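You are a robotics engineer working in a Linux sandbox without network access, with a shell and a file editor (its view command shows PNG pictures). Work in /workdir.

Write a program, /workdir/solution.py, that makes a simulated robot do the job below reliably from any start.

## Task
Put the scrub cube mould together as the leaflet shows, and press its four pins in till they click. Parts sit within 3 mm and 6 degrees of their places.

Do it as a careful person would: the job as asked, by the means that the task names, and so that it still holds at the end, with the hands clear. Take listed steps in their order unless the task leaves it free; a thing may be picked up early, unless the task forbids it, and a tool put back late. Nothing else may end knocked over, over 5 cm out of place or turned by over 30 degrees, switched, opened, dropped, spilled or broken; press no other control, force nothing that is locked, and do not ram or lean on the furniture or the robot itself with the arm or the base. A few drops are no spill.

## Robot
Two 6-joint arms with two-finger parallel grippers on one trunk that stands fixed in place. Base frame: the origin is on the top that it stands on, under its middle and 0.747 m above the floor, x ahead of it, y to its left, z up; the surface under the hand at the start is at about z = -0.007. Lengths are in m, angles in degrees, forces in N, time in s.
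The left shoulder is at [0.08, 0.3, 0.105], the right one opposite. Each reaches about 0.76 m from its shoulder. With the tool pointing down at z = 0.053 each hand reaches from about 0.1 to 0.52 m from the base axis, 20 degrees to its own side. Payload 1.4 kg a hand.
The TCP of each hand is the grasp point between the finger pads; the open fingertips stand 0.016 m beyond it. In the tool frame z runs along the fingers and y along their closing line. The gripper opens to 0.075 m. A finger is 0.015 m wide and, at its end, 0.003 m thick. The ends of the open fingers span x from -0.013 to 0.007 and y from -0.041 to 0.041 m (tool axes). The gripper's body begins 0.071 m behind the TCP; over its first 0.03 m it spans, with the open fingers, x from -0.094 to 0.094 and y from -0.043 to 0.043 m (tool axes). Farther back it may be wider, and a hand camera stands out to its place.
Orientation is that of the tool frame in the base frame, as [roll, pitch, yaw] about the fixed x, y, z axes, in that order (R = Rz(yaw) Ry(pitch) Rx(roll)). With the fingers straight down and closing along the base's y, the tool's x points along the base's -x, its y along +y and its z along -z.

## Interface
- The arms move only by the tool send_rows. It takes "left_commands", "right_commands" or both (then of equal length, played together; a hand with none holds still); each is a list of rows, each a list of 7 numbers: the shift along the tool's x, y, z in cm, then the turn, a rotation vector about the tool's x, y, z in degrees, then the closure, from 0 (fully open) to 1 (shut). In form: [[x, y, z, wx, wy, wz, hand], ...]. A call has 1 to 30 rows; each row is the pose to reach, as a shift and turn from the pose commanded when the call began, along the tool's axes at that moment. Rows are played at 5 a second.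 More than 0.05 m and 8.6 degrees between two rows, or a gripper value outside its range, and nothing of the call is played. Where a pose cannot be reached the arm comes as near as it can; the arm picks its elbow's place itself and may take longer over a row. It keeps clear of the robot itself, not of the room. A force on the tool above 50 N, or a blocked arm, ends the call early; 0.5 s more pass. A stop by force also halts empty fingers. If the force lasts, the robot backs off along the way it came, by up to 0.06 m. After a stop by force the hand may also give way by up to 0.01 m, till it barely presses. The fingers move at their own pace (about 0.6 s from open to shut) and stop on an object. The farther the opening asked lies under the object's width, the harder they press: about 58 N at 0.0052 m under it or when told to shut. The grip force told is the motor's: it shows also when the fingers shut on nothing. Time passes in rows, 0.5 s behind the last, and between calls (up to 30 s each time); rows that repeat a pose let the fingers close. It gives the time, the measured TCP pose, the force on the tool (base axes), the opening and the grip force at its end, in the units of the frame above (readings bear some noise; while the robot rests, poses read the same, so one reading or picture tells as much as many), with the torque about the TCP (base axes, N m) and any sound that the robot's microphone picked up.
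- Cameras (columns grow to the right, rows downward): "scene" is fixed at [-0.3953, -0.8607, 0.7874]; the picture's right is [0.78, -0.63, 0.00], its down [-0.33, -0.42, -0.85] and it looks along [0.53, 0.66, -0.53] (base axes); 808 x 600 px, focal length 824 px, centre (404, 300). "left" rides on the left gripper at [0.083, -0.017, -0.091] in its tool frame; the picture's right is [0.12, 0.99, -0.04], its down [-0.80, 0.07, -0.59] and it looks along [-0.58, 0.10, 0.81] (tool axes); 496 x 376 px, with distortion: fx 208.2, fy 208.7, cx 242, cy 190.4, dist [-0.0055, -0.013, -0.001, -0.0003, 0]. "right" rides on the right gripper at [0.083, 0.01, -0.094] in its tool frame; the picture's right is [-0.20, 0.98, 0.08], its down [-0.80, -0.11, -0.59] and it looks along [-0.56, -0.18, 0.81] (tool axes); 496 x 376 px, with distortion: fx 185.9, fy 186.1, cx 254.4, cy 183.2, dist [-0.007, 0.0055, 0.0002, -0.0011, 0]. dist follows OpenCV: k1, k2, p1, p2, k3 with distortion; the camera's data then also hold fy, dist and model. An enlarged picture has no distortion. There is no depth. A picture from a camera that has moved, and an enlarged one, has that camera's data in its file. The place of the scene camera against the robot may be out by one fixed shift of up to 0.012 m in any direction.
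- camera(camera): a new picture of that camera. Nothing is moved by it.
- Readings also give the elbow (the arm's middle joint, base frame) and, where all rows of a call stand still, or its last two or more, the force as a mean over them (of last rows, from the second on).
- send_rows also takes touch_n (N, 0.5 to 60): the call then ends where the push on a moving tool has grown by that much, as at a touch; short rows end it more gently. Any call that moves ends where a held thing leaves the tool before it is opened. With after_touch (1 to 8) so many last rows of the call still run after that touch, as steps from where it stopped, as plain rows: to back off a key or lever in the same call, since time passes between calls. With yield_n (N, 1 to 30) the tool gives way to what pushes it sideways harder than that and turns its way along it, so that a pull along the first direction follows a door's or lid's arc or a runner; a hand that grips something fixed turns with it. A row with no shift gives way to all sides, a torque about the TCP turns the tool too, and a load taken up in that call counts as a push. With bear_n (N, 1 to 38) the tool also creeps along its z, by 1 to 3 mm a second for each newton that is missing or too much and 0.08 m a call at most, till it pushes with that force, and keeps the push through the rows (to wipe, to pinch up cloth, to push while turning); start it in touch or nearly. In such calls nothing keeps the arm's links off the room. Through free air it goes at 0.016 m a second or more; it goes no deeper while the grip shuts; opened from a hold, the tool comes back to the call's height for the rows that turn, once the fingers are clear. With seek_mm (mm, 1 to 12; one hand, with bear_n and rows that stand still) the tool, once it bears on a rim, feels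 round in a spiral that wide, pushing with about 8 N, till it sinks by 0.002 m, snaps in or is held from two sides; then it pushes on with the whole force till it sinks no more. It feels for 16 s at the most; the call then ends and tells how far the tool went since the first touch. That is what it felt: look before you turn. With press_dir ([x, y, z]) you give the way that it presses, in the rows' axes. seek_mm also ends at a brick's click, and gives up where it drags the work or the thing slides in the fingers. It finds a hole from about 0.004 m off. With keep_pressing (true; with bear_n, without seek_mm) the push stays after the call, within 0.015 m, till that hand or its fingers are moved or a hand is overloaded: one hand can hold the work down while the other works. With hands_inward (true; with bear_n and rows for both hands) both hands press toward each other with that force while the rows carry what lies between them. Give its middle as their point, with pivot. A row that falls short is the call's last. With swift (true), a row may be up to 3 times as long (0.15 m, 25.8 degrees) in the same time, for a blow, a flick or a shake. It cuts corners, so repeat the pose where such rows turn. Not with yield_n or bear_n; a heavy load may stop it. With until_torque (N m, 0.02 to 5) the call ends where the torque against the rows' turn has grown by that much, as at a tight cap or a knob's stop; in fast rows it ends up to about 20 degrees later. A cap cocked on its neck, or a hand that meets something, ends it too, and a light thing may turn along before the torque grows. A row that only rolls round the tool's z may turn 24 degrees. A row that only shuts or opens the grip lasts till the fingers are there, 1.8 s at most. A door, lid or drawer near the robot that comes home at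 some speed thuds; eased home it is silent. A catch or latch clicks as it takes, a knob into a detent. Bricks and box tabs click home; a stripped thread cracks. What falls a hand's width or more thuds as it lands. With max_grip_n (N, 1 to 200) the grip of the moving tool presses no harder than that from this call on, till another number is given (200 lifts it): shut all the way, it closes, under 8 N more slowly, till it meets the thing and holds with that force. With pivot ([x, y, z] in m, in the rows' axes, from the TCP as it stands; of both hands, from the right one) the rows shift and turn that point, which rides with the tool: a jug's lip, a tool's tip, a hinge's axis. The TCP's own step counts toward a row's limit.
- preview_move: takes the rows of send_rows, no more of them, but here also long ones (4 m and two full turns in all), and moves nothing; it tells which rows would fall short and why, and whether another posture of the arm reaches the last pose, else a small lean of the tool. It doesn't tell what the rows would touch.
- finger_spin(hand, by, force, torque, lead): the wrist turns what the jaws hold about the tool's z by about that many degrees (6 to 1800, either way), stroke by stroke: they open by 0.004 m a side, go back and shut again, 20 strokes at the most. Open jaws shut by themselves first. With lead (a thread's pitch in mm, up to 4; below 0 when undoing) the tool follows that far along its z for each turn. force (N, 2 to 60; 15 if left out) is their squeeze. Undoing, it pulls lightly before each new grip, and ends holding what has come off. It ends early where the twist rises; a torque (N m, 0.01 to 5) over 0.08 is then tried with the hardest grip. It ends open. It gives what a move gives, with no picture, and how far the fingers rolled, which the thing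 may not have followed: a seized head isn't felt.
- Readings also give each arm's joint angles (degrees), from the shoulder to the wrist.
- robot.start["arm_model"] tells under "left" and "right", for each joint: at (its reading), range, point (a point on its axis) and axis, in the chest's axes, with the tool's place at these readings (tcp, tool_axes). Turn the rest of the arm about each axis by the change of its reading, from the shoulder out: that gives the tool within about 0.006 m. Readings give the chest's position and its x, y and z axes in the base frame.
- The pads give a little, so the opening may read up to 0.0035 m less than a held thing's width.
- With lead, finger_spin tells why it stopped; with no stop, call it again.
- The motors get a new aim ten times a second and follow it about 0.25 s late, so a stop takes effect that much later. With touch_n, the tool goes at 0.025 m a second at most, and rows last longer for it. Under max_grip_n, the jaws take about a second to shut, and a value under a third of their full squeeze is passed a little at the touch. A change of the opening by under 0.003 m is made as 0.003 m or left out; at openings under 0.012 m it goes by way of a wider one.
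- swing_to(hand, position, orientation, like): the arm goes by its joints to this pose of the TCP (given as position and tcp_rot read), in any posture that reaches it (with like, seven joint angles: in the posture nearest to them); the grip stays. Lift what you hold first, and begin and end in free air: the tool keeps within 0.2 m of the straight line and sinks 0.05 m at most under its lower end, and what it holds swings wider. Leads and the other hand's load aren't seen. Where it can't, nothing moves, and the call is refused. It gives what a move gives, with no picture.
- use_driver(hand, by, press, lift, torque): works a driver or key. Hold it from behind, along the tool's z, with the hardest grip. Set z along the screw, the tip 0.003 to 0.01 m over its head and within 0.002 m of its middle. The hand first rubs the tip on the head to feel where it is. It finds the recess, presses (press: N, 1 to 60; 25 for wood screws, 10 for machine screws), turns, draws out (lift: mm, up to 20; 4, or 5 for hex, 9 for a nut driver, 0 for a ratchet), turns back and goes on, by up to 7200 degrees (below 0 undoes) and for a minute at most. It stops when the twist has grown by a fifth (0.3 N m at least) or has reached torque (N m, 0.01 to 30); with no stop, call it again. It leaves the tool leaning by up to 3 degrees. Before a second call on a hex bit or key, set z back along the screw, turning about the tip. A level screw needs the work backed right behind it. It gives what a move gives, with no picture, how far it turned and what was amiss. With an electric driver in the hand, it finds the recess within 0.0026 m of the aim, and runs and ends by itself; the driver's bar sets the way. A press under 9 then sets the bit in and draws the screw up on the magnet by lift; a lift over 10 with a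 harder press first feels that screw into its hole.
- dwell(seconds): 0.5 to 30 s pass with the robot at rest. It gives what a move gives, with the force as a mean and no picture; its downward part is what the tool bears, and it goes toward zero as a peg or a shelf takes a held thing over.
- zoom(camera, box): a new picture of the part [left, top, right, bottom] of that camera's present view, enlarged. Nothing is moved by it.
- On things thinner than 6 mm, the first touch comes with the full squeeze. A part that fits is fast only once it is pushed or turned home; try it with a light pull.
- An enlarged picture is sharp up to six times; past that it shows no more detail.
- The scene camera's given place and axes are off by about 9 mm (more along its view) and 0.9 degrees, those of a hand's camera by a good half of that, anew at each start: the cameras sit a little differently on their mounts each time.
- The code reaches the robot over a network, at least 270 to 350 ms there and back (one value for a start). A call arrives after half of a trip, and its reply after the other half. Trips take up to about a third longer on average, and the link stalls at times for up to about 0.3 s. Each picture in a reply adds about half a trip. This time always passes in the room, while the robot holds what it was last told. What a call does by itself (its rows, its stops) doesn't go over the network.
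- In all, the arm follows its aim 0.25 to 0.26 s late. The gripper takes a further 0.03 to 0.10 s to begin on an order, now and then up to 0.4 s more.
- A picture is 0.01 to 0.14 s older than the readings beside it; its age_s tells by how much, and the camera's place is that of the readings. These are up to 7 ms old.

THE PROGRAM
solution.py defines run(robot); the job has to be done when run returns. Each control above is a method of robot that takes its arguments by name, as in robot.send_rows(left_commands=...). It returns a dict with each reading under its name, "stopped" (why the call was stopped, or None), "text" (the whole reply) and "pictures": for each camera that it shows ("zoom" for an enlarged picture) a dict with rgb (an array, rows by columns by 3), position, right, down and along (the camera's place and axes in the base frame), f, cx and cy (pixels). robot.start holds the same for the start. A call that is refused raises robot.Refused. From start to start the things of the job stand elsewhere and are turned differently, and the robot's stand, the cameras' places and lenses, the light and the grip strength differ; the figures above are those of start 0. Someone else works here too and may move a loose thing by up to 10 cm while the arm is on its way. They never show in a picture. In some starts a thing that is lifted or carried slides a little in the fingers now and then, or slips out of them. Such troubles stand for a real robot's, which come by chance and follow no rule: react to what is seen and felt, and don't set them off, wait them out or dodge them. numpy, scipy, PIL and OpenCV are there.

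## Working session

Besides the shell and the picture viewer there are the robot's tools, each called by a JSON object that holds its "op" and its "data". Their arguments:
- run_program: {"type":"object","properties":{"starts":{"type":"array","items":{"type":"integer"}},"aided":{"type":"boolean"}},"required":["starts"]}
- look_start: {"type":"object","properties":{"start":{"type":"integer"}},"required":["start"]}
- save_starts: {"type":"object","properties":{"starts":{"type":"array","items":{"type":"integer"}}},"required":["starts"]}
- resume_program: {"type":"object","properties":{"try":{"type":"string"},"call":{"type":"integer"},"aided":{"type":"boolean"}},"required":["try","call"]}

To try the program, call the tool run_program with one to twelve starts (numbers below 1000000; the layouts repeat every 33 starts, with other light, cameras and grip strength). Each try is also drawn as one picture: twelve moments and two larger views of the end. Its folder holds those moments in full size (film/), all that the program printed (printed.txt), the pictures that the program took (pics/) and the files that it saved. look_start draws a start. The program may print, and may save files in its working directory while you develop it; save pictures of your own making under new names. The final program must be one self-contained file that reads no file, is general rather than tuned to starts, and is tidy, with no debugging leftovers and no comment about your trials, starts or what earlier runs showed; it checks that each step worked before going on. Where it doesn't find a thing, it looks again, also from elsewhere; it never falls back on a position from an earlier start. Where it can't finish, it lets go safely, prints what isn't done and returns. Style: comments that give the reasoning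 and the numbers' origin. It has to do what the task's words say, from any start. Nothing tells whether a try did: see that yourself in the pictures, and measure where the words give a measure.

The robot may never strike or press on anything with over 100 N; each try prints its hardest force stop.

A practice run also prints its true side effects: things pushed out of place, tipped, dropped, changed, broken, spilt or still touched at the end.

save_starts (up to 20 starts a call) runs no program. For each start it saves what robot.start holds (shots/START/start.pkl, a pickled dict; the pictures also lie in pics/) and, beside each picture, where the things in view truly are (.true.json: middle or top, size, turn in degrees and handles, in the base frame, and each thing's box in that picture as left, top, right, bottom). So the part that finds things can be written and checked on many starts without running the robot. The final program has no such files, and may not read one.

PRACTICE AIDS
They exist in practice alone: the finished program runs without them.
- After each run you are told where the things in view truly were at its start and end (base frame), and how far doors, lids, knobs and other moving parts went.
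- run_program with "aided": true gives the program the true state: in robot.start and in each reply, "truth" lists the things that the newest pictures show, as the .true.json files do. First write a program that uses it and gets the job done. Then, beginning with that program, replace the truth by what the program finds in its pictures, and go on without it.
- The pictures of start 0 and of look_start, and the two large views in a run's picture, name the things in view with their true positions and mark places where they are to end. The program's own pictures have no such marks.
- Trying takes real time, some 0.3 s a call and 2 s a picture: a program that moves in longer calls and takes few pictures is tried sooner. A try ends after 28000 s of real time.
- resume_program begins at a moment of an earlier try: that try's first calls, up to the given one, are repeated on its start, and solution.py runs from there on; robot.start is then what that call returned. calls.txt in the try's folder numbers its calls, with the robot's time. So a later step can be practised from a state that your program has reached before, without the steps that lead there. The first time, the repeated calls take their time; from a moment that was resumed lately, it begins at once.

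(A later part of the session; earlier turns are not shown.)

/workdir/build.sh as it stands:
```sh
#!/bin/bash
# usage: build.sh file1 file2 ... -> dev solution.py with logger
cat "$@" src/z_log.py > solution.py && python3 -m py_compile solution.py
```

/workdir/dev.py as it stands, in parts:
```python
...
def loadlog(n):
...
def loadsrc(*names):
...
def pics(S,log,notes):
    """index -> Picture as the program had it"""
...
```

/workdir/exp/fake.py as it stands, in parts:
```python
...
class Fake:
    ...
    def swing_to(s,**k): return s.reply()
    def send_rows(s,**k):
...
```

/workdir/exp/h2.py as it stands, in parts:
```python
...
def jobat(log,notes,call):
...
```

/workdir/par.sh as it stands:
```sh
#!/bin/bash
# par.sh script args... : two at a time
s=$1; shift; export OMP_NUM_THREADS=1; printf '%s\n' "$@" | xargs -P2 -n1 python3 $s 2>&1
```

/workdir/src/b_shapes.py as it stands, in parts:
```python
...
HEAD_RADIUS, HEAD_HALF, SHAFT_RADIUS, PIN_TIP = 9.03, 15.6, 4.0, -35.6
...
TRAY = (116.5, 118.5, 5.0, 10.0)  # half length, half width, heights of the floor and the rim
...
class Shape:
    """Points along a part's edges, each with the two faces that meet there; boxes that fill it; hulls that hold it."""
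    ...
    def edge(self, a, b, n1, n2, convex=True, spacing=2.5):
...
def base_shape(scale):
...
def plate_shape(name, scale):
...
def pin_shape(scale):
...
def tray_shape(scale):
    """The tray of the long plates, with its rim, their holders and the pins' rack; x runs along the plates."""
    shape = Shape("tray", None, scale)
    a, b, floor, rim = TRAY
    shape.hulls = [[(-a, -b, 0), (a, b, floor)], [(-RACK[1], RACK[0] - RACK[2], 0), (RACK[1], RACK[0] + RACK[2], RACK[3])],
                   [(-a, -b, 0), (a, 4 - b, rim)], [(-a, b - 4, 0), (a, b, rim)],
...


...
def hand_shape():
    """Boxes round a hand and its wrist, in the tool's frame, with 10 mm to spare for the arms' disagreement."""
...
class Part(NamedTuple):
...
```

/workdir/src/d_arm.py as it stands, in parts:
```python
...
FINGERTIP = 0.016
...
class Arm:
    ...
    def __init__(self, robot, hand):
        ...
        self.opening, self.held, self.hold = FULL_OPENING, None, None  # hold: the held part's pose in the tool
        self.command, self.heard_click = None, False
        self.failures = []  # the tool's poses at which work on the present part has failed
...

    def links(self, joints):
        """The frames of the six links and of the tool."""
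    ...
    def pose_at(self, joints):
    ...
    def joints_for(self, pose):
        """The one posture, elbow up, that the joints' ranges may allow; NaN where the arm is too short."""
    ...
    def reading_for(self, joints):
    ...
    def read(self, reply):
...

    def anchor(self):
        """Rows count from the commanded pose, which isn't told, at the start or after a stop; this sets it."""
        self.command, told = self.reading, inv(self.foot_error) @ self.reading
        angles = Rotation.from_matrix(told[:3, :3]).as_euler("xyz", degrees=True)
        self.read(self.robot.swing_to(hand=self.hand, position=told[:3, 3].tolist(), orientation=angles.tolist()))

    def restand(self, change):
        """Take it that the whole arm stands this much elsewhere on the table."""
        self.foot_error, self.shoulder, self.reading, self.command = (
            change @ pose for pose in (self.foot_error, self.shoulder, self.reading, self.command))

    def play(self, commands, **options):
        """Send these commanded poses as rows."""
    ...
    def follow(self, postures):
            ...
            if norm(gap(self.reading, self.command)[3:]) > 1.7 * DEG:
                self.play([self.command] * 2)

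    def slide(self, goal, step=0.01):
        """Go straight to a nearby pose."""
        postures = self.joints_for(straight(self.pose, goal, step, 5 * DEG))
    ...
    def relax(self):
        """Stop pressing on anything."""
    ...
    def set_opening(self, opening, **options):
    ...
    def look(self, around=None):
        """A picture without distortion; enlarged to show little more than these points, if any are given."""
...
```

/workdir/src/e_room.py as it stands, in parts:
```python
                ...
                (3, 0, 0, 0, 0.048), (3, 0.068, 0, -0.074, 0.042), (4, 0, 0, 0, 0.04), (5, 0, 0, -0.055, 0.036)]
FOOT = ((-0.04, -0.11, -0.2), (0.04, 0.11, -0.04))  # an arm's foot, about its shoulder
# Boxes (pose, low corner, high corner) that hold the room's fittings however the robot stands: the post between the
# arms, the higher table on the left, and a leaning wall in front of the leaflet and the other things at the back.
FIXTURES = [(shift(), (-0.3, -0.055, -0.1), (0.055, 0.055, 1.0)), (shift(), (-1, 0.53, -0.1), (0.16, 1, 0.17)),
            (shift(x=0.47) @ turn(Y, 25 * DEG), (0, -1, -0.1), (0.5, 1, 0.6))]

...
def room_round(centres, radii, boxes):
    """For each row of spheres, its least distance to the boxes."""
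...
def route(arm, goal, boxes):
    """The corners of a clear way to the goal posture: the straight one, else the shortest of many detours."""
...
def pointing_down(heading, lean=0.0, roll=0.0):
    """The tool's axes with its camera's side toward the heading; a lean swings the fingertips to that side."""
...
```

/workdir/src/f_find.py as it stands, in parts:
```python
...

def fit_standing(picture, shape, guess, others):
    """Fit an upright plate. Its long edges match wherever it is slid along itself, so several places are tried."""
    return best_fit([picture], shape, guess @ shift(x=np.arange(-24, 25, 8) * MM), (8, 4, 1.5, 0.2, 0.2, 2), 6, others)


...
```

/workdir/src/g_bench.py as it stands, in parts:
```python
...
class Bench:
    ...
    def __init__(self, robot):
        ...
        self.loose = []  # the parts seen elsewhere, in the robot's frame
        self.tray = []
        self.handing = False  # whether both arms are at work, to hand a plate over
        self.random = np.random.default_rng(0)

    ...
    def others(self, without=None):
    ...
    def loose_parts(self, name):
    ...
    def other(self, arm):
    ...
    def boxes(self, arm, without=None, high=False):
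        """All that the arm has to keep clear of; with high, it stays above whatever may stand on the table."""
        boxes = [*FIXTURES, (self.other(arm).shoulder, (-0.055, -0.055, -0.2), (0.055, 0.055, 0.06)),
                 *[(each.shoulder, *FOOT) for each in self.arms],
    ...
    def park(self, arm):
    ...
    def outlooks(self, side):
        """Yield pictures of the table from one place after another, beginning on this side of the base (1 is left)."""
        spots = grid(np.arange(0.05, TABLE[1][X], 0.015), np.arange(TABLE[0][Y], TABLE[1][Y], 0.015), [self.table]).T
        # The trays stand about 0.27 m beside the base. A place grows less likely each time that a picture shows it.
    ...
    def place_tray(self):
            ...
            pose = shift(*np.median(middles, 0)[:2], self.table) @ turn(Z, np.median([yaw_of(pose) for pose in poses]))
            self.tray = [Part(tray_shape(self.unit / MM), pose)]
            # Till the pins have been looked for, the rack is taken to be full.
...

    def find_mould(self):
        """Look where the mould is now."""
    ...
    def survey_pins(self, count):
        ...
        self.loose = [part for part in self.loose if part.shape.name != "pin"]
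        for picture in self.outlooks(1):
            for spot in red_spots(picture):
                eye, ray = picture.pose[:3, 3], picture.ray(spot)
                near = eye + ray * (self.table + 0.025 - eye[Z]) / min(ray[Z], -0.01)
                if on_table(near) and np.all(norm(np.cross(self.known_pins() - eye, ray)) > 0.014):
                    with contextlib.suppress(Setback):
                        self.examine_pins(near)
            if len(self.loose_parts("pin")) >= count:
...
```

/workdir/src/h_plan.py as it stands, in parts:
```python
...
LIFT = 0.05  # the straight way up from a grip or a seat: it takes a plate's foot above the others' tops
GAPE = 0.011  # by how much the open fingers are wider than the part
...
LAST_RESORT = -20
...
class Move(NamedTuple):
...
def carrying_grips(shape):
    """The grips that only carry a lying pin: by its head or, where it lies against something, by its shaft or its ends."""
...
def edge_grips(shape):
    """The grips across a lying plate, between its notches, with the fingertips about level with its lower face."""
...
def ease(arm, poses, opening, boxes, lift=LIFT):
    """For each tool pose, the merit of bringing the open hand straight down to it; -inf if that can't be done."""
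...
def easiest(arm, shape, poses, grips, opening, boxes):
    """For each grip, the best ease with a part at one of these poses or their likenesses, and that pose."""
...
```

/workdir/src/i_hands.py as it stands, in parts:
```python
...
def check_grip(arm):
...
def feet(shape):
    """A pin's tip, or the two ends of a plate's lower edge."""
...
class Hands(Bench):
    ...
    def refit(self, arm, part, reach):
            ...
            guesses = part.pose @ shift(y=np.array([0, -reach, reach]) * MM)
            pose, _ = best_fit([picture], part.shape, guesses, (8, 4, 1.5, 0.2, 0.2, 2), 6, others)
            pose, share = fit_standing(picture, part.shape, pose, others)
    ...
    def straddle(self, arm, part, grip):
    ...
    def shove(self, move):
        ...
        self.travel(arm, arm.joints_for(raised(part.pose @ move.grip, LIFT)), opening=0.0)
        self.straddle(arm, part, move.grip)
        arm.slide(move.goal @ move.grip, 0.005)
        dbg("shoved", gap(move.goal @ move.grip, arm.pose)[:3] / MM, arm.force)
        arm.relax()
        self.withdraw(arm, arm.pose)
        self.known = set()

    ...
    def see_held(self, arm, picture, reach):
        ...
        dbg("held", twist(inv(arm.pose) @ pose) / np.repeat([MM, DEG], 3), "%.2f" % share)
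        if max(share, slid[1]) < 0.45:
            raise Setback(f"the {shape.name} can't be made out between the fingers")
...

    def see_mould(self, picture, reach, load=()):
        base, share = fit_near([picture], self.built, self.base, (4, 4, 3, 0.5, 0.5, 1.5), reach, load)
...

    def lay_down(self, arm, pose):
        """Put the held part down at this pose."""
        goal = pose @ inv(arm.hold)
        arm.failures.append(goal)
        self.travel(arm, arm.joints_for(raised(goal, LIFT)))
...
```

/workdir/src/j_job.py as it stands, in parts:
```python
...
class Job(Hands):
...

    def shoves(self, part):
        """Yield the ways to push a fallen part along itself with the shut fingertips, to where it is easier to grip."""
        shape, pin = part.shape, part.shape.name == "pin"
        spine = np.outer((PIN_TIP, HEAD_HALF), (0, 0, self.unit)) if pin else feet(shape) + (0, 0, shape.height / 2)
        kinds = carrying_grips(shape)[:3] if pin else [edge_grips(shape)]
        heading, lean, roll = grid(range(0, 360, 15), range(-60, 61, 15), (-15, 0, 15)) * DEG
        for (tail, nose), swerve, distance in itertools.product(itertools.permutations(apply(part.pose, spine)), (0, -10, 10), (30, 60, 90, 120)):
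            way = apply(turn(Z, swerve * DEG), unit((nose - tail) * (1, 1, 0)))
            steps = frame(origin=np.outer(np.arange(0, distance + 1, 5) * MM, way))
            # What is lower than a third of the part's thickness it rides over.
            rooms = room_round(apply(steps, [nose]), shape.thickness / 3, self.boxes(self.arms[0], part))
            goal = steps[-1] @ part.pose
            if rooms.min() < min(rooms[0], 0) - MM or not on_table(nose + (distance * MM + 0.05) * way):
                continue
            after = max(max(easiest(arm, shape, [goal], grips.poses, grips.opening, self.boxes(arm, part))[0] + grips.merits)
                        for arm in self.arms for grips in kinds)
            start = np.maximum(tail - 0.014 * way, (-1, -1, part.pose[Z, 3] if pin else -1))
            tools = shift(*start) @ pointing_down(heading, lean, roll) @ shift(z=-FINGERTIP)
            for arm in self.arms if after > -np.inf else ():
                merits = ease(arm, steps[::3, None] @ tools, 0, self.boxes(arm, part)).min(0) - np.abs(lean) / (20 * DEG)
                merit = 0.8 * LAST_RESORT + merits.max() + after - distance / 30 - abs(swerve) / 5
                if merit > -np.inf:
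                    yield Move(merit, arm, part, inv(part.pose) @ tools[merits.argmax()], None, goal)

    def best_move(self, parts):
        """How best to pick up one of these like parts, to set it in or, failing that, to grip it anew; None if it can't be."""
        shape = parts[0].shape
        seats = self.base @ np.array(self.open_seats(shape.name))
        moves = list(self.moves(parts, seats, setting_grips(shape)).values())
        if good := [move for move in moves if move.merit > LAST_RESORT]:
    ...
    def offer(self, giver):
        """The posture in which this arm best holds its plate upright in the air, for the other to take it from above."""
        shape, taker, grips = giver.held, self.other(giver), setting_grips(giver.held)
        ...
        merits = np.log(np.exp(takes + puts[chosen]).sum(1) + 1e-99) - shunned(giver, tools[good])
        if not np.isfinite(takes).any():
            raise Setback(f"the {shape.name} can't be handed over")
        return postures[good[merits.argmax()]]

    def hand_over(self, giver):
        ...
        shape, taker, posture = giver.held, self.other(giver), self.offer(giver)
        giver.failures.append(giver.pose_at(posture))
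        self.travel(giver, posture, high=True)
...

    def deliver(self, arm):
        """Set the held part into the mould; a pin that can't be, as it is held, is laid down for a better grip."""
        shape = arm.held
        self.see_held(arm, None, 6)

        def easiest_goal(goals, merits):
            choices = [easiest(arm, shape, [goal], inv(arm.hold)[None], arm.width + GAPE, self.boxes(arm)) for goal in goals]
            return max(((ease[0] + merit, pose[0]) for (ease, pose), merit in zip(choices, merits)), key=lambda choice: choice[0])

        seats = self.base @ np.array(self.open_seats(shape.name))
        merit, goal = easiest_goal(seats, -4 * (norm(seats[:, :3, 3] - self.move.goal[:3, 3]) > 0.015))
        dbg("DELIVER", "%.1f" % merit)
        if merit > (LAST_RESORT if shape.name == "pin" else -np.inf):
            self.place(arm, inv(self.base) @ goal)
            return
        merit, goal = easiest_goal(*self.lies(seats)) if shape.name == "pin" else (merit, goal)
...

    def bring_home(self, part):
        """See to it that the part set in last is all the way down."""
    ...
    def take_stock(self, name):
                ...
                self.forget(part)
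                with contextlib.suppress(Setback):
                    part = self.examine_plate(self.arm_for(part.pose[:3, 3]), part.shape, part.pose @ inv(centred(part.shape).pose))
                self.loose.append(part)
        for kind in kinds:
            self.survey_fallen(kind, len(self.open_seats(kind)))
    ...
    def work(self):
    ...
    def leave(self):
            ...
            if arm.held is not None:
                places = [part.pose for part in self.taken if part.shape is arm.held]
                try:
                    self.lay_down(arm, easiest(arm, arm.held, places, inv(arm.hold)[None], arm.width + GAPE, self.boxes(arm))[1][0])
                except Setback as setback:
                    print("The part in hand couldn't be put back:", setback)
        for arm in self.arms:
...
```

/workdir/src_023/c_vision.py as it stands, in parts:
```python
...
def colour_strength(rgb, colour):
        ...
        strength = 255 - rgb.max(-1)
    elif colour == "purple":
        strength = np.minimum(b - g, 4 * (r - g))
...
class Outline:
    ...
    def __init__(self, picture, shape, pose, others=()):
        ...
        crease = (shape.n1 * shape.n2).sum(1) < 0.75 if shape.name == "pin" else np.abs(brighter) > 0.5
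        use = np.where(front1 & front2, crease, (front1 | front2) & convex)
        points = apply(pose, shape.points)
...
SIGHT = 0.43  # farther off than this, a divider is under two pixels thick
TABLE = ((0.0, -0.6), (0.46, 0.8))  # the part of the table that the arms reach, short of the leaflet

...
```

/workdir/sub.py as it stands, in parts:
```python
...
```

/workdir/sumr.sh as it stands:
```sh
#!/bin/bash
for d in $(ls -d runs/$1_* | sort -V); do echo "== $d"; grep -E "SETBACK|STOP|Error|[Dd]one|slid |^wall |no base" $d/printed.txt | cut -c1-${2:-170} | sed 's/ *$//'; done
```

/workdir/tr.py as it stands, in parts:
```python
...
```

View /workdir/v/show.png

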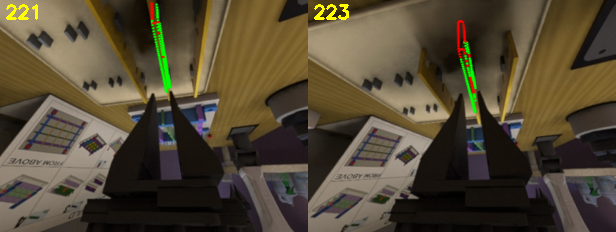

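```bash
cd /workdir && cat > exp/s7.py <<'E'
"""fit_standing: choice rules against truth"""
import sys,os; sys.path.insert(0,'.')
from dev import *
S=loadsrc(); np.set_printoptions(precision=1,suppress=True); S.keep=lambda *a,**k:None
run=sys.argv[1]; log,notes=loadlog('runs/'+run); P=pics(S,log,notes); sc=[n for j,m,n in notes if m=='state'][-1]['job']['unit']/S.MM
sh={'base':S.base_shape(sc),'tray':S.tray_shape(sc),'pin':S.pin_shape(sc),'hand':S.hand_shape(),**{n:S.plate_shape(n,sc) for n in S.PLATES}}
F=[(j,k) for j,m,k in notes if m=='fit']; out=[]; i=0
while i+7<=len(F):
    G=F[i:i+7]; st=[(S.inv(a[1]['guess'])@b[1]['guess'])[:3,3] for a,b in zip(G,G[1:])]
    if not np.allclose(st,(.008,0,0),atol=1e-6): i+=1; continue
    i+=7; j=G[0][0]; name=G[0][1]['members'][0][0]; oth=[(sh[n],q) for n,q in G[0][1]['others']]; g=G[3][1]['guess']
    T=[t for l in log[max(0,j-2):j+2] for t in l[2].get('truth',[]) if t['name']==name and t['tilt']<5]
    if not T: continue
    c=min((S.apply(S.inv(g),t['centre']) for t in T),key=lambda c:abs(c[1])+abs(c[0])/10)
    if abs(c[1])>.012 or abs(c[0])>.08 or c[2]>.035: continue
    rows=[]
    for _,k in G:
        p,s=S.fit([P[j]],[(sh[name],np.eye(4))],k['guess'],k['doubts'],k['reach'],oth); rows.append(((S.inv(g)@p)[0,3]*1000,s,len(S.Outline(P[j],sh[name],p,oth).uv)))
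    out.append((run,j,name,c[0]*1000,np.array(rows)))
pickle.dump(out,open('v/fs_%s.pkl'%run,'wb'))
E
./par.sh exp/s7.py $(cd runs; ls -d 021_* 024_*); cat > exp/s8.py <<'E'
import pickle,glob,numpy as np
D=[d for f in glob.glob('v/fs_*.pkl') for d in pickle.load(open(f,'rb')) if d[4][:,1].max()>.5]; print(len(D))
def ev(name,f):
    e=np.array([abs(r[f(r).argmax(),0]-c) for *_,c,r in D]); print(name,'mean %.2f'%e.mean(),[(e>t).sum() for t in (8,12,20,30)]); return e
ev('share',lambda r:r[:,1])
for k in(.001,.002,.003): ev('share-%g'%k,lambda r:r[:,1]-k*abs(r[:,0]))
for b in(.3,.5):
  for k in(0,.1,.2,.3,.5): e=ev('count b%g k%g'%(b,k),lambda r:(r[:,1]-b)*2*r[:,2]-k*abs(r[:,0]))
E
python3 exp/s8.py | sed 's/np.int64//g'; python3 tr.py 024_start27 pin 499 530 | grep -v "tilt 0"
```

```text
Traceback (most recent call last):
  File "/workdir/exp/s7.py", line 5, in <module>
    run=sys.argv[1]; log,notes=loadlog('runs/'+run); P=pics(S,log,notes); sc=[n for j,m,n in notes if m=='state'][-1]['job']['unit']/S.MM
                                                                             ~~~~~~~~~~~~~~~~~~~~~~~~~~~~~~~~~~~~^^^^
IndexError: list index out of range
787
share mean 3.49 [(52), (35), (11), (5)]
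share-0.001 mean 3.17 [(40), (24), (5), (3)]
share-0.002 mean 3.07 [(34), (20), (5), (3)]
share-0.003 mean 2.98 [(27), (14), (5), (4)]
count b0.3 k0 mean 3.06 [(37), (22), (4), (1)]
count b0.3 k0.1 mean 3.01 [(34), (20), (3), (1)]
count b0.3 k0.2 mean 2.95 [(32), (18), (2), (1)]
count b0.3 k0.3 mean 2.91 [(29), (15), (2), (1)]
count b0.3 k0.5 mean 2.89 [(28), (12), (2), (1)]
count b0.5 k0 mean 3.19 [(42), (26), (6), (1)]
count b0.5 k0.1 mean 3.17 [(41), (25), (6), (1)]
count b0.5 k0.2 mean 3.07 [(38), (22), (3), (1)]
count b0.5 k0.3 mean 3.07 [(38), (22), (3), (1)]
count b0.5 k0.5 mean 3.00 [(35), (19), (3), (1)]
507 locking pin [0.204, 0.365, 0.017] yaw -5.0 tilt 90 [0.006, 0.029]
508 locking pin [0.199, 0.369, 0.021] yaw -7.0 tilt 87 [0.007, 0.036]
509 locking pin [0.19, 0.368, 0.068] yaw -7.0 tilt 87 [0.053, 0.082]
510 locking pin [0.189, 0.368, 0.068] yaw -7.0 tilt 87 [0.054, 0.082]
513 locking pin [0.18, 0.369, 0.117] yaw -8.0 tilt 87 [0.103, 0.132]
515 locking pin [0.118, 0.554, 0.219] yaw -22.0 tilt 78 [0.201, 0.237]
522 locking pin [0.307, 0.473, 0.061] yaw -145.0 tilt 82 [0.044, 0.077]
525 locking pin [0.307, 0.476, 0.02] yaw -154.0 tilt 66 [-0.002, 0.043]
526 locking pin [0.307, 0.476, 0.021] yaw -154.0 tilt 65 [-0.002, 0.044]
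528 locking pin [0.307, 0.478, 0.009] yaw -141.0 tilt 90 [-0.004, 0.023]
529 locking pin [0.305, 0.476, 0.009] yaw -140.0 tilt 90 [-0.004, 0.022]
```

```bash
cd /workdir && python3 - <<'E'
from sub import *
sub('f','''    return best_fit([picture], shape, guess @ shift(x=np.arange(-24, 25, 8) * MM), (8, 4, 1.5, 0.2, 0.2, 2), 6, others)
''','''
    def evidence(result):
        # The more of what is seen a place explains, the better; where both ends are hidden, the guess decides.
        pose, share = result
        return (share - 0.3) * len(Outline(picture, shape, pose, others).uv) - norm(gap(guess, pose)[:3]) / (5 * MM)

    guesses = guess @ shift(x=np.arange(-24, 25, 8) * MM)
    return max((best_fit([picture], shape, [near], STANDING_DOUBTS, 6, others) for near in guesses), key=evidence)
''')
sub('f','''def fit_standing(''','''STANDING_DOUBTS = (8, 4, 1.5, 0.2, 0.2, 2)


def fit_standing(''')
sub('i','(8, 4, 1.5, 0.2, 0.2, 2)','STANDING_DOUBTS')
# tray edges
sub('b','''    shape = Shape("tray", None, scale)
    a, b, floor, rim = TRAY
''','''    shape = Shape("tray", "grey", scale)
    a, b, floor, rim = TRAY
    for side, (z, up) in itertools.product((-1, 1), ((0, -1), (rim, 1))):
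        shape.edge((10 - a, side * b, z), (a - 10, side * b, z), (0, 0, up), (0, side, 0))
        shape.edge((side * a, 10 - b, z), (side * a, b - 10, z), (0, 0, up), (side, 0, 0))
''')
sub('c','''    elif colour == "purple":''','''    elif colour == "grey":
        strength = 150 * np.minimum((b + 10) / (r + 10), 1.1)  # tells grey from wood in light and shade alike
    elif colour == "purple":''')
sub('c','''        use = np.where(front1 & front2, crease, (front1 | front2) & convex)''','''        use = np.where(front1 & front2, crease & (shape.colour != "grey"), (front1 | front2) & convex)''')
E
cat > exp/s9.py <<'E'
"""tray fits against truth, in all full pictures of the pin phase"""
import sys,os; sys.path.insert(0,'exp')
from h2 import *
S.keep=lambda *a,**k:None; run=sys.argv[1]; log,notes=loadlog('runs/'+run); P=pics(S,log,notes); rng=np.random.default_rng(0); o=[]
first=[j for j,m,n in notes if m=='state' and len(n['job']['built'])>=10][0]
for j in sorted(P):
    if j<first or P[j].f>500: continue
    T=[t for t in log[j][2].get('truth',[]) if t['name']=='mould side tray']
    if not T: continue
    job=jobat(log,notes,j); tray=job.tray[0]; oth=job.others(tray); n=len(S.Outline(P[j],*tray,oth).uv)
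    if n<60: continue
    true=S.shift(*T[0]['centre'][:2],job.table)@S.turn(2,T[0]['yaw']*S.DEG)
    g=S.nudged(true,np.r_[rng.normal(size=2)*.012,0,0,0,rng.normal()*3*S.DEG])
    p,s=S.fit_near([P[j]],[S.Part(tray.shape,np.eye(4))],g,(15,15,1.5,.3,.3,5),15,oth); e=S.gap(true,p)
    o.append('%d n%d %.2f(%.0f %.0f %.1f)'%(j,n,s,e[0]/MM,e[1]/MM,e[5]/S.DEG))
print(run,len(o),' '.join(o[::max(1,len(o)//12)]))
E
./par.sh exp/s9.py 024_start20 024_start27 024_start31 024_start6 021_start1 021_start13
```

```text
024_start20 28 321 n289 0.99(-0 -1 -0.1) 339 n62 0.90(-3 10 -0.1) 403 n207 0.99(-1 4 -0.2) 409 n189 0.99(-1 5 -0.1) 418 n68 1.00(-1 2 -0.1) 422 n67 1.00(-2 2 0.1) 480 n88 0.80(-0 1 0.5) 484 n78 0.98(0 7 0.2) 499 n103 0.86(4 38 -1.4) 518 n272 0.99(1 -1 -0.0) 538 n104 0.95(2 -1 0.2) 588 n164 0.83(16 12 -1.9) 594 n166 0.89(13 8 1.1) 604 n214 0.98(0 5 0.3)
024_start27 30 321 n62 1.00(2 4 0.3) 336 n83 0.80(10 1 -1.1) 411 n137 1.00(3 7 0.2) 417 n132 0.99(2 7 0.2) 428 n110 0.93(3 8 -0.0) 432 n104 0.93(3 9 0.1) 447 n276 0.95(4 8 0.5) 486 n108 0.97(3 14 1.0) 535 n292 0.99(3 5 0.3) 558 n279 1.00(4 3 0.2) 588 n271 0.99(4 4 0.3) 608 n307 0.99(0 4 0.2) 624 n272 1.00(4 4 0.3) 644 n303 0.99(3 4 0.3) 660 n279 0.99(4 4 0.3)
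024_start31 20 406 n301 0.97(-4 3 -0.6) 415 n72 0.94(2 -7 -0.5) 525 n99 0.78(1 16 0.3) 527 n93 0.93(7 -11 0.3) 529 n94 0.91(4 27 0.1) 574 n61 0.99(1 6 0.4) 582 n68 1.00(2 5 -0.6) 584 n70 1.00(10 5 -0.5) 586 n66 1.00(2 5 -0.6) 630 n136 0.95(8 4 0.4) 633 n149 0.90(7 6 0.6) 636 n152 0.94(13 6 0.8) 639 n147 0.93(10 6 0.5) 642 n147 0.93(29 5 0.2) 645 n147 0.93(13 5 0.5) 649 n151 0.86(12 7 0.8) 657 n271 0.99(6 4 -0.6) 659 n259 0.99(6 3 -0.7) 661 n260 0.99(6 3 -0.6) 663 n259 0.99(6 3 -0.7)
024_start6 46 345 n269 1.00(-6 3 0.3) 361 n79 0.94(-7 8 0.5) 440 n102 0.99(-5 3 1.2) 449 n99 0.97(-10 3 1.1) 463 n189 0.96(-3 5 0.2) 529 n149 0.99(-7 8 0.4) 556 n298 0.99(-8 5 0.6) 619 n279 1.00(-6 3 0.5) 668 n288 0.99(-5 4 0.3) 716 n307 1.00(-5 3 0.3) 768 n294 0.99(-7 6 0.3) 800 n282 0.99(-5 4 0.2) 834 n284 1.00(-6 4 0.3) 885 n281 1.00(-6 2 0.5) 939 n286 0.99(-6 4 0.3) 991 n279 0.99(-6 4 0.3)
Traceback (most recent call last):
  File "/workdir/exp/s9.py", line 5, in <module>
    first=[j for j,m,n in notes if m=='state' and len(n['job']['built'])>=10][0]
          ~~~~~~~~~~~~~~~~~~~~~~~~~~~~~~~~~~~~~~~~~~~~~~~~~~~~~~~~~~~~~~~~~~~^^^
IndexError: list index out of range
021_start1 41 287 n77 0.99(4 4 -0.2) 362 n72 0.99(-1 -9 -0.2) 465 n72 0.92(9 3 -0.3) 478 n92 0.94(-9 5 -0.6) 484 n92 1.00(1 4 -0.5) 520 n145 1.00(5 6 -0.3) 529 n169 0.99(5 4 -0.2) 539 n205 0.99(6 5 0.0) 549 n278 0.99(3 5 -0.3) 555 n279 0.99(4 5 -0.5) 626 n78 1.00(4 4 -0.6) 668 n299 0.96(-2 3 0.5) 723 n181 0.99(-2 -2 0.0) 752 n65 0.99(12 11 0.1)
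```

```bash
cd /workdir && cat > exp/s10.py <<'E'
import sys,os; sys.path.insert(0,'exp')
from h2 import *
S.keep=lambda *a,**k:None; run=sys.argv[1]; log,notes=loadlog('runs/'+run); P=pics(S,log,notes)
a,b=[j for j,m,n in notes if m=='state' and len(n['job']['built'])>=10 and not n['job']['unchecked']][:2]
job=jobat(log,notes,b); tray=job.tray[0]; j=[j for j in sorted(P) if j>a][0]; oth=job.others(tray)
p,s=S.fit_near([P[j]],[S.Part(tray.shape,np.eye(4))],tray.pose,(15,15,1.5,.3,.3,5),15,oth)
mv=[n for jj,m,n in notes if m=='state' and jj==b][0]['move']
pins=[q for q in [x.pose for x in job.loose_parts('pin')]+[mv[1]] if q[2,2]>.99]
print(run,len(S.Outline(P[j],*tray,oth).uv),'%.2f'%s,*['%s->%s'%((S.inv(tray.pose)@q)[:2,3]/job.unit,(S.inv(p)@q)[:2,3]/job.unit) for q in pins[:2]])
E
./par.sh exp/s10.py $(cd runs; ls -d 021_* 024_* | grep -v "start13\|024_start1$")
```

```text
021_start10 263 0.98 [ 76.2 -88.8]->[ 78.  -88.7] [-20.8 -63.9]->[-18.9 -63.8]
021_start1 257 0.99 [ 79.6 -88.7]->[ 77.7 -85.9]
021_start14 283 0.96 [ 75.6 -85.1]->[ 76.7 -85.4]
021_start18 261 0.96 [ 75.2 -90.2]->[ 74.6 -90.9]
021_start2 237 0.96 [ 76.1 -86.5]->[ 77.4 -85.5]
021_start27 290 0.95 [-28.7 -70.3]->[-28.5 -70.9] [ 77.3 -87.6]->[ 77.5 -88.4]
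021_start5 237 0.99 [ 77.8 -88.1]->[ 79.2 -87.7]
021_start3 284 0.98 [ 74.3 -86.6]->[ 75.4 -84.8]
Traceback (most recent call last):
  File "/workdir/exp/s10.py", line 4, in <module>
    a,b=[j for j,m,n in notes if m=='state' and len(n['job']['built'])>=10 and not n['job']['unchecked']][:2]
    ^^^
ValueError: not enough values to unpack (expected 2, got 0)
024_start20 289 0.99 [ 24.3 -88.6]->[ 24.  -88.6] [ 74.6 -88. ]->[ 74.4 -87.8]
024_start27 266 0.99 [-29.3 -73.2]->[-28.4 -72.7] [ 77.6 -88.6]->[ 78.5 -88.1]
024_start29 307 1.00 [ 76.7 -87.1]->[ 76.5 -90.4]
024_start31 301 0.97 [ 76.4 -80. ]->[ 75.9 -75. ]
024_start6 269 1.00 [ 75.3 -83.8]->[ 73.5 -82. ]
```

```bash
cd /workdir && python3 - <<'E'
from sub import *
between('j','''    def shoves(self, part):''','''    def best_move(''','''    def shoves(self, part):
        """Yield the ways to push a fallen part along itself with the shut fingertips, to where it is easier to grip."""
        shape, pin = part.shape, part.shape.name == "pin"
        ends = apply(part.pose, np.outer((PIN_TIP, HEAD_HALF), (0, 0, self.unit)) if pin else feet(shape) + (0, 0, shape.height / 2))
        heading, lean, roll = grid(range(0, 360, 15), range(-60, 61, 15), (-15, 0, 15)) * DEG

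        def freedom(pose):
            return max(max(easiest(arm, shape, [pose], grips.poses, grips.opening, self.boxes(arm, part))[0] + grips.merits)
                       for arm in self.arms for grips in (carrying_grips(shape)[:3] if pin else [edge_grips(shape)]))

        before = freedom(part.pose)
        for (tail, nose), swerve, distance in itertools.product((ends, ends[::-1]), (0, -10, 10), (30, 60, 90, 120)):
            way = apply(turn(Z, swerve * DEG), unit((nose - tail) * (1, 1, 0)))
            steps = frame(origin=np.outer(np.arange(0, distance + 1, 5) * MM, way))
            # What is lower than a sixth of the part's thickness, it rides over. The table ends 0.31 m from the tray's middle.
            rooms = room_round(apply(steps, [nose]), shape.thickness / 3, self.boxes(self.arms[0], part))
            inward = min(norm(apply(steps[-1], nose) - pose[:3, 3]) for pose in (self.tray[0].pose, self.base)) < 0.25
            if rooms.min() < min(rooms[0], 0) - MM or pin and not inward or (self.tray[0].pose[:3, 3] - self.tray_home) @ way > 0.02:
                continue
            goal = steps[-1] @ part.pose
            after, start = freedom(goal), np.maximum(tail - 0.014 * way, (-1, -1, part.pose[Z, 3] if pin else -1))
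            tools = shift(*start) @ pointing_down(heading, lean, roll) @ shift(z=-FINGERTIP)
            for arm in self.arms if after > before + 10 else ():
                merits = ease(arm, steps[::3, None] @ tools, 0, self.boxes(arm, part)).min(0) - np.abs(lean) / (20 * DEG)
                merit = LAST_RESORT + merits.max() + after - distance / 30 - abs(swerve) / 5
                if merit > -np.inf:
                    yield Move(merit, arm, part, inv(part.pose) @ tools[merits.argmax()], None, goal)

''')
between('i','''        self.straddle(arm, part, move.grip)
        arm.slide(move.goal''','''        arm.relax()
        self.withdraw(arm, arm.pose)
        self.known''','''        tool = self.straddle(arm, part, move.grip)
        way, spot = unit(gap(part.pose, move.goal)[:3]), apply(inv(self.see_tray(arm.look())[0]), part.pose[:3, 3])
        # Sinking fingertips would jam the part against the tray, which is light and mustn't be dragged along.
        for goal in straight(tool, shift(z=3 * MM) @ move.goal @ move.grip, 0.02, 5 * DEG):
            arm.slide(goal, 0.005)
            dragged = (apply(self.see_tray(arm.look())[0], spot) - part.pose[:3, 3]) @ way
            dbg("shoved", gap(goal, arm.pose)[:3] / MM, arm.force, "%.1f" % (dragged / MM))
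            if dragged > 0.01:
                break
''')
sub('g','''    def find_mould(self):''','''    def see_tray(self, picture):
        """The tray's pose by this picture, and the length of its outline that was found there."""
        tray, others = self.tray[0], self.others(self.tray[0])
        pose, share = fit_near([picture], [Part(tray.shape, np.eye(4))], tray.pose, (15, 15, 1.5, 0.3, 0.3, 5), 15, others)
        return pose, share * len(Outline(picture, tray.shape, pose, others).uv) * 2.5 * self.unit

    def find_mould(self):''')
sub('g','''        for picture in self.outlooks(1):
''','''        for picture in self.outlooks(1):
            # Half of its outline tells the tray's place to about 5 mm.
            (shape, known), (pose, length) = self.tray[0], self.see_tray(picture)
            if length > 0.45 and norm(apply(pose, shape.points) - apply(known, shape.points)).max() > 0.01:
                dbg("TRAY moved", gap(known, pose) / np.repeat([MM, DEG], 3))
                known[:] = shift(*pose[:2, 3], self.table) @ turn(Z, yaw_of(pose))
''')
sub('g','''        self.tray = []
''','''        self.tray, self.tray_home = [], None
''')
sub('g','''            self.tray = [Part(tray_shape(self.unit / MM), pose)]''','''            self.tray, self.tray_home = [Part(tray_shape(self.unit / MM), pose)], pose[:3, 3].copy()''')
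sub('g','''(self.other(arm).shoulder, (-0.055, -0.055, -0.2), (0.055, 0.055, 0.06)),''','''(self.other(arm).shoulder, *TURRET), (self.other(arm).links(self.other(arm).joints)[1], *BOOM),''')
sub('e','''FOOT = ((-0.04, -0.11, -0.2), (0.04, 0.11, -0.04))  # an arm's foot, about its shoulder
''','''FOOT = ((-0.04, -0.11, -0.2), (0.04, 0.11, -0.04))  # an arm's foot, about its shoulder
TURRET = ((-0.055, -0.055, -0.2), (0.055, 0.055, 0.06))  # what turns on the foot
BOOM = ((-0.04, -0.05, -0.04), (0.04, 0.05, 0.3))  # the upper arm, in its own frame
''')
sub('e','''(shift(), (-1, 0.53, -0.1), (0.16, 1, 0.17)),
''','''(shift(), (-1, 0.53, -0.1), (0.16, 1, 0.17)),
            (shift(), (-1, -1, -0.1), (-0.22, 1, 1.0)), ''')
sub('e','''1.0)),             (shift(x=0.47)''','''1.0)), (shift(x=0.47)''')
sub('e','''# arms, the higher table on the left, and a leaning wall in front of the leaflet and the other things at the back.''','''# arms, the higher table on the left, whatever is behind the robot, and the leaflet with the things beside it.''')
sub('c','TABLE = ((0.0, -0.6)','TABLE = ((-0.1, -0.6)')
sub('g','np.arange(0.05, TABLE[1][X], 0.015)','np.arange(TABLE[0][X], TABLE[1][X], 0.015)')
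# anchor
between('d','''    def anchor(self):''','''    def restand(''','''    def anchor(self):
        """Rows count from the commanded pose, which isn't told, at the start or after a stop; this sets it."""
        self.command, self.anchored, told = self.reading, False, inv(self.foot_error) @ self.reading
        angles = Rotation.from_matrix(told[:3, :3]).as_euler("xyz", degrees=True)
        # Close to the robot itself this is refused; the reading has to do till the arm is in the open again.
        with contextlib.suppress(self.robot.Refused):
            self.read(self.robot.swing_to(hand=self.hand, position=told[:3, 3].tolist(), orientation=angles.tolist()))
            self.anchored = True

''')
sub('d','''        self.command, self.heard_click = None, False''','''        self.command, self.anchored, self.heard_click = None, False, False''')
sub('d','''                self.play([self.command] * 2)
''','''                self.play([self.command] * 2)
        if not self.anchored:
            self.anchor()
''')
sub('i','''        if max(share, slid[1]) < 0.45:''','''        if max(share, slid[1]) < (0.6 if shape.name == "pin" else 0.45):''')
between('j','''    def deliver(self, arm):''','''    def bring_home''','''    def deliver(self, arm):
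        """Set the held part into the mould; one that can't be, as it is held, is put down for a better grip."""
        pin = arm.held.name == "pin"
        self.glance_at_held(arm)
        seats = self.base @ np.array(self.open_seats(arm.held.name))
        merit, goal = self.easiest_goal(arm, seats, -4 * (norm(seats[:, :3, 3] - self.move.goal[:3, 3]) > 0.015))
        dbg("DELIVER", "%.1f" % merit)
        if merit > (1 if pin else 2.5) * LAST_RESORT:
            self.place(arm, inv(self.base) @ goal)
        elif pin:
            self.lay_down(arm, self.easiest_goal(arm, *self.lies(seats))[1])
        else:
            self.put_back(arm)

''')
sub('i','''    def lay_down(self, arm, pose):
        """Put the held part down at this pose."""
        goal = pose @ inv(arm.hold)
''','''    def easiest_goal(self, arm, goals, merits):
        """Of these places for the held part, each with a merit of its own: the best, as (merit, pose)."""
        choices = [easiest(arm, arm.held, [goal], inv(arm.hold)[None], arm.width + GAPE, self.boxes(arm)) for goal in goals]
        return max(((ease[0] + merit, pose[0]) for (ease, pose), merit in zip(choices, merits)), key=lambda choice: choice[0])

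    def put_back(self, arm):
        """Put the held part down where such a part has been taken from."""
        places = [part.pose for part in self.taken[::-1] if part.shape is arm.held]
        self.lay_down(arm, self.easiest_goal(arm, places, np.zeros(len(places)))[1])
        self.known = set()

    def lay_down(self, arm, pose):
        """Put the held part down at this pose."""
        dbg("LAY", pose[:3, 3] / MM, pose[:3, Z])
        goal = pose @ inv(arm.hold)
''')
sub('i','''        with contextlib.suppress(Setback):
            goal = pose @ inv(self.see_held(arm, None, 6))
        check_grip(arm)
''','''        goal = pose @ inv(self.glance_at_held(arm))
''')
sub('i','''    def see_mould(self''','''    def glance_at_held(self, arm):
        """The same, where it will do to go by the grip if the fingers hide the part."""
        check_grip(arm)
        with contextlib.suppress(Setback):
            return self.see_held(arm, None, 6)
        return arm.hold

    def see_mould(self''')
between('j','''                places = [part.pose for part in self.taken''','''                except Setback as setback:
                    print''','''                try:
                    self.put_back(arm)
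''')
E
grep -h "held" runs/024_*/printed.txt runs/021_*/printed.txt >/dev/null; python3 - <<'E'
import glob,re,numpy as np
v=[]
for f in glob.glob('runs/02[14]_*/printed.txt'):
    pin=False
    for l in open(f):
        if 'MOVE' in l: m=re.search(r'lean (\d+) w (\d+)',l); pin='MOVE pin' in l and int(m[1])<72 and 14<int(m[2])<22
        if pin and '] held' in l: v.append((float(l.split()[-1]),f[5:16],l.split()[0]))
print(len(v),sorted(v)[:12])
E
python3 exp/h2.py 024_start20:500:r
```

```text
355 [(0.38, '021_start2/', '[471]'), (0.59, '021_start1/', '[533]'), (0.6, '021_start1/', '[527]'), (0.63, '024_start31', '[637]'), (0.66, '021_start1/', '[536]'), (0.67, '021_start1/', '[515]'), (0.68, '021_start1/', '[521]'), (0.7, '021_start1/', '[333]'), (0.7, '021_start1/', '[339]'), (0.7, '021_start1/', '[530]'), (0.71, '021_start1/', '[324]'), (0.71, '021_start1/', '[330]')]
024_start20:500:r force [-0.9 -4.2 -1.1] table -10.543037402247098 joints [80.4 57.9 46.2 31.2 82.7 -7.2]
  2.6 [-40. -50. -40.] [ 40.  50. 300.] tool [-78.  28. -77.]
  7.2 [ -55.  -55. -200.] [55. 55. 60.] tool [-78.  28. -77.]
  9.4 [ -98.1 -101.1    0. ] [ 98.1 -78.7  29.6] tool [ 5.4 -1.6 15. ]
  17.4 [ -40. -110. -200.] [ 40. 110. -40.] tool [  84.2   25.1 -100.1]
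```

```bash
cd /workdir && python3 - <<'E'
from sub import *
sub('i','''        if max(share, slid[1]) < (0.6 if shape.name == "pin" else 0.45):
            raise Setback(f"the {shape.name} can't be made out between the fingers")
        if slid[1] < share + 0.04:
            return''','''        if slid[1] < max(share + 0.04, 0.6 if shape.name == "pin" else 0.45):
            if share < 0.45:
                raise Setback(f"the {shape.name} can't be made out between the fingers")
            return''')
sub('e','''BOOM = ((-0.04, -0.05, -0.04), (0.04, 0.05, 0.3))  # the upper arm, in its own frame''','''BOOM = ((-0.055, -0.065, -0.04), (0.055, 0.065, 0.3))  # what the other arm is kept out of round an upper arm''')
sub('i','''        self.lay_down(arm, self.easiest_goal(arm, places, np.zeros(len(places)))[1])''','''        self.lay_down(arm, places, np.zeros(len(places)))''')
sub('i','''    def lay_down(self, arm, pose):
        """Put the held part down at this pose."""
        dbg("LAY", pose[:3, 3] / MM, pose[:3, Z])
''','''    def lay_down(self, arm, places, merits):
        """Put the held part down at the best of these places."""
        merit, pose = self.easiest_goal(arm, places, merits)
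        if merit == -np.inf:
            raise Setback(f"the {arm.held.name} can't be put down as it is held")
        dbg("LAY", "%.1f" % merit, pose[:3, 3] / MM, pose[:3, Z])
''')
sub('j','''self.lay_down(arm, self.easiest_goal(arm, *self.lies(seats))[1])''','''self.lay_down(arm, *self.lies(seats))''')
sub('j','(1 if pin else 2.5) * LAST_RESORT','(1 if pin else 1.5) * LAST_RESORT')
sub('j','''        if not np.isfinite(takes).any():
            raise Setback(f"the {shape.name} can't be handed over")
        return postures[good[merits.argmax()]]''','''        return postures[good[merits.argmax()]] if np.isfinite(takes).any() else None''')
sub('j','''for the other to take it from above."""''','''for the other to take; or None."""''')
sub('j','''        giver.failures.append(giver.pose_at(posture))''','''        if posture is None:
            giver.failures.append(self.move.part.pose @ self.move.grip)
            self.put_back(giver)
            return
        giver.failures.append(giver.pose_at(posture))''')
E
cat exp/e30.py; python3 exp/fake.py 6 | cut -c1-80 | tail -8
```

```text
def run(robot):
    job = Job(robot)
    job.set_up()
    rng = np.random.default_rng(int(abs(robot.start["left_position"][0] + robot.start["right_position"][2] * 7) * 1e5))
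    k = rng.choice([0, 1, 2, 3, 4, 5, 6])
    names = ["side wall"] * 2 + ["long divider"] * 2 + ["end wall"] * 2 + ["cross divider"] * 3
    for n, name in enumerate(names[:k + 4]):
        try:
            save_state(job)
            job.fetch(name)
            arm = [a for a in job.arms if a.held is not None][0]
            if n < k:
                job.deliver(arm)
                job.unchecked = False
                continue
            way = route(arm, arm.joints_for(shift(z=LIFT) @ job.move.goal @ inv(arm.hold)), job.boxes(arm))
            way = np.concatenate([arm.steps(a, b) for a, b in zip([arm.joints] + way, way)])
            job.park(job.arms[arm is job.arms[0]])
            cmds = np.array([arm.reading_for(j) for j in (*way[:17], *[way[:17][-1]] * 3)])
            steps = twist(inv(arm.command) @ cmds)
            at = rng.integers(0, len(cmds) - 3)
            rows = np.c_[steps[:, :3] * 100, steps[:, 3:] / DEG, np.where(np.arange(len(cmds)) >= at, 0.8, 1)]
            arm.read(robot.send_rows(**{arm.hand + "_commands": rows.tolist()}))
            shape, arm.held, arm.command = arm.held, None, None
            arm.set_opening(0.015)
            save_state(job)
            dbg("DROP", name, at, len(cmds))
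            seen = {}
            for picture, _ in zip(job.outlooks(0.5 if arm.hand == "left" else -0.5), range(1)):
                pass
            for l in _L.log[-4:]:
                for t in l[2].get("truth", []):
                    if t["name"] == name: seen[tuple(t["centre"])] = t
            known = [apply(p.pose, (0, 0, shape.height / 2)) for p in job.others() if p.shape is shape] + getattr(job, "dropped", [])
            t = max(seen.values(), key=lambda t: min([norm(np.array(t["centre"]) - q) for q in known] + [1]))
            c = np.array(t["centre"]); job.dropped = getattr(job, "dropped", []) + [c]
            arm = job.arm_for(c)
            across = np.array([-math.sin(t["yaw"] * DEG), math.cos(t["yaw"] * DEG), 0])
            ids = []
            for side in (-1, 1):
                job.view(arm, c, (0.24, 0.28), lambda postures, sights: np.minimum(side * sights @ across, 0.4) - sights[:, Z])
                ids.append(arm.look().index)
            dbg("FALLEN", t["name"], t["centre"], t["yaw"], t["tilt"], ids)
            keep("fallen", t=t, ids=ids)
        except (Setback, robot.Refused, ValueError) as e:
            dbg("SETBACK", e)
            if any(a.held is not None for a in job.arms): break
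            with contextlib.suppress(Setback):
                for a in job.arms: a.set_opening(a.opening); job.withdraw(a)
MOVE pin right -1.0 [178.  161.   35.2] lean 20 w 17 [0. 0.] [77.6 82.2 33.1] [-
MOVE pin left -12.4 [141.6 352.2   4.1] lean 66 w 17 [0. 0.] [ 77.6 -82.2  33.1]
MOVE pin left -14.5 [128.  218.7   4.3] lean 105 w 17 [0. 0.] [-433.2  -19.3   -
MOVE pin left -8.0 [300.8 418.6   2.4] lean 58 w 17 [0. 0.] [ 77.6 -82.2  33.1] 
MOVE pin left -17.0 [196.8 239.7   7. ] lean 90 w 17 [-3.  0.] [-433.2  -19.3   
MOVE pin left -6.9 [258.6 414.6   2.4] lean 58 w 17 [0. 0.] [-77.6  82.2  33.1] 
6 calls 216 rows 1601
97s
```

```bash
cd /workdir && cat > exp/e31.py <<'E'


def run(robot):
    rng = np.random.default_rng(int(abs(robot.start["left_position"][0] + robot.start["right_position"][2] * 7) * 1e5))
    drops = set(rng.choice(9, 2, replace=False) + 1)

    class Faulty(Job):
        def place(self, arm, seat):
            if len(self.built) in drops:
                drops.remove(len(self.built))
                self.park(self.other(arm))
                way = route(arm, arm.joints_for(shift(z=LIFT) @ self.base @ seat @ inv(arm.hold)), self.boxes(arm))
                way = np.concatenate([arm.steps(a, b) for a, b in zip([arm.joints] + way, way)])
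                cmds = np.array([arm.reading_for(j) for j in (*way[:17], *[way[:17][-1]] * 3)])
                steps = twist(inv(arm.command) @ cmds)
                at = rng.integers(0, len(cmds) - 3)
                rows = np.c_[steps[:, :3] * 100, steps[:, 3:] / DEG, np.where(np.arange(len(cmds)) >= at, 0.8, 1)]
                arm.read(robot.send_rows(**{arm.hand + "_commands": rows.tolist()}))
                arm.command = None
                dbg("INJECTED DROP", arm.held.name, at, len(cmds))
                arm.set_opening(0.0)
                check_grip(arm)
            super().place(arm, seat)

        def next_step(self):
            return None if not drops and not self.unchecked and len(self.built) > last else super().next_step()

    last = max(drops) + (max(drops) in (1, 3, 5, 7, 8))
    job = Faulty(robot)
    try:
        job.work()
        print("Done")
    except (Setback, robot.Refused) as setback:
        print(f"Not done, as {setback}. Not in place: {job.missing()}.")
    job.leave()
E
./build.sh src/[a-y]_*.py exp/e31.py; sed -i 's/"SETBACK|STOP|/"SETBACK|STOP|CRASH|INJECT|OFFER|SHOVE|TRAY|/' sumr.sh
```

```text
(no output)
```

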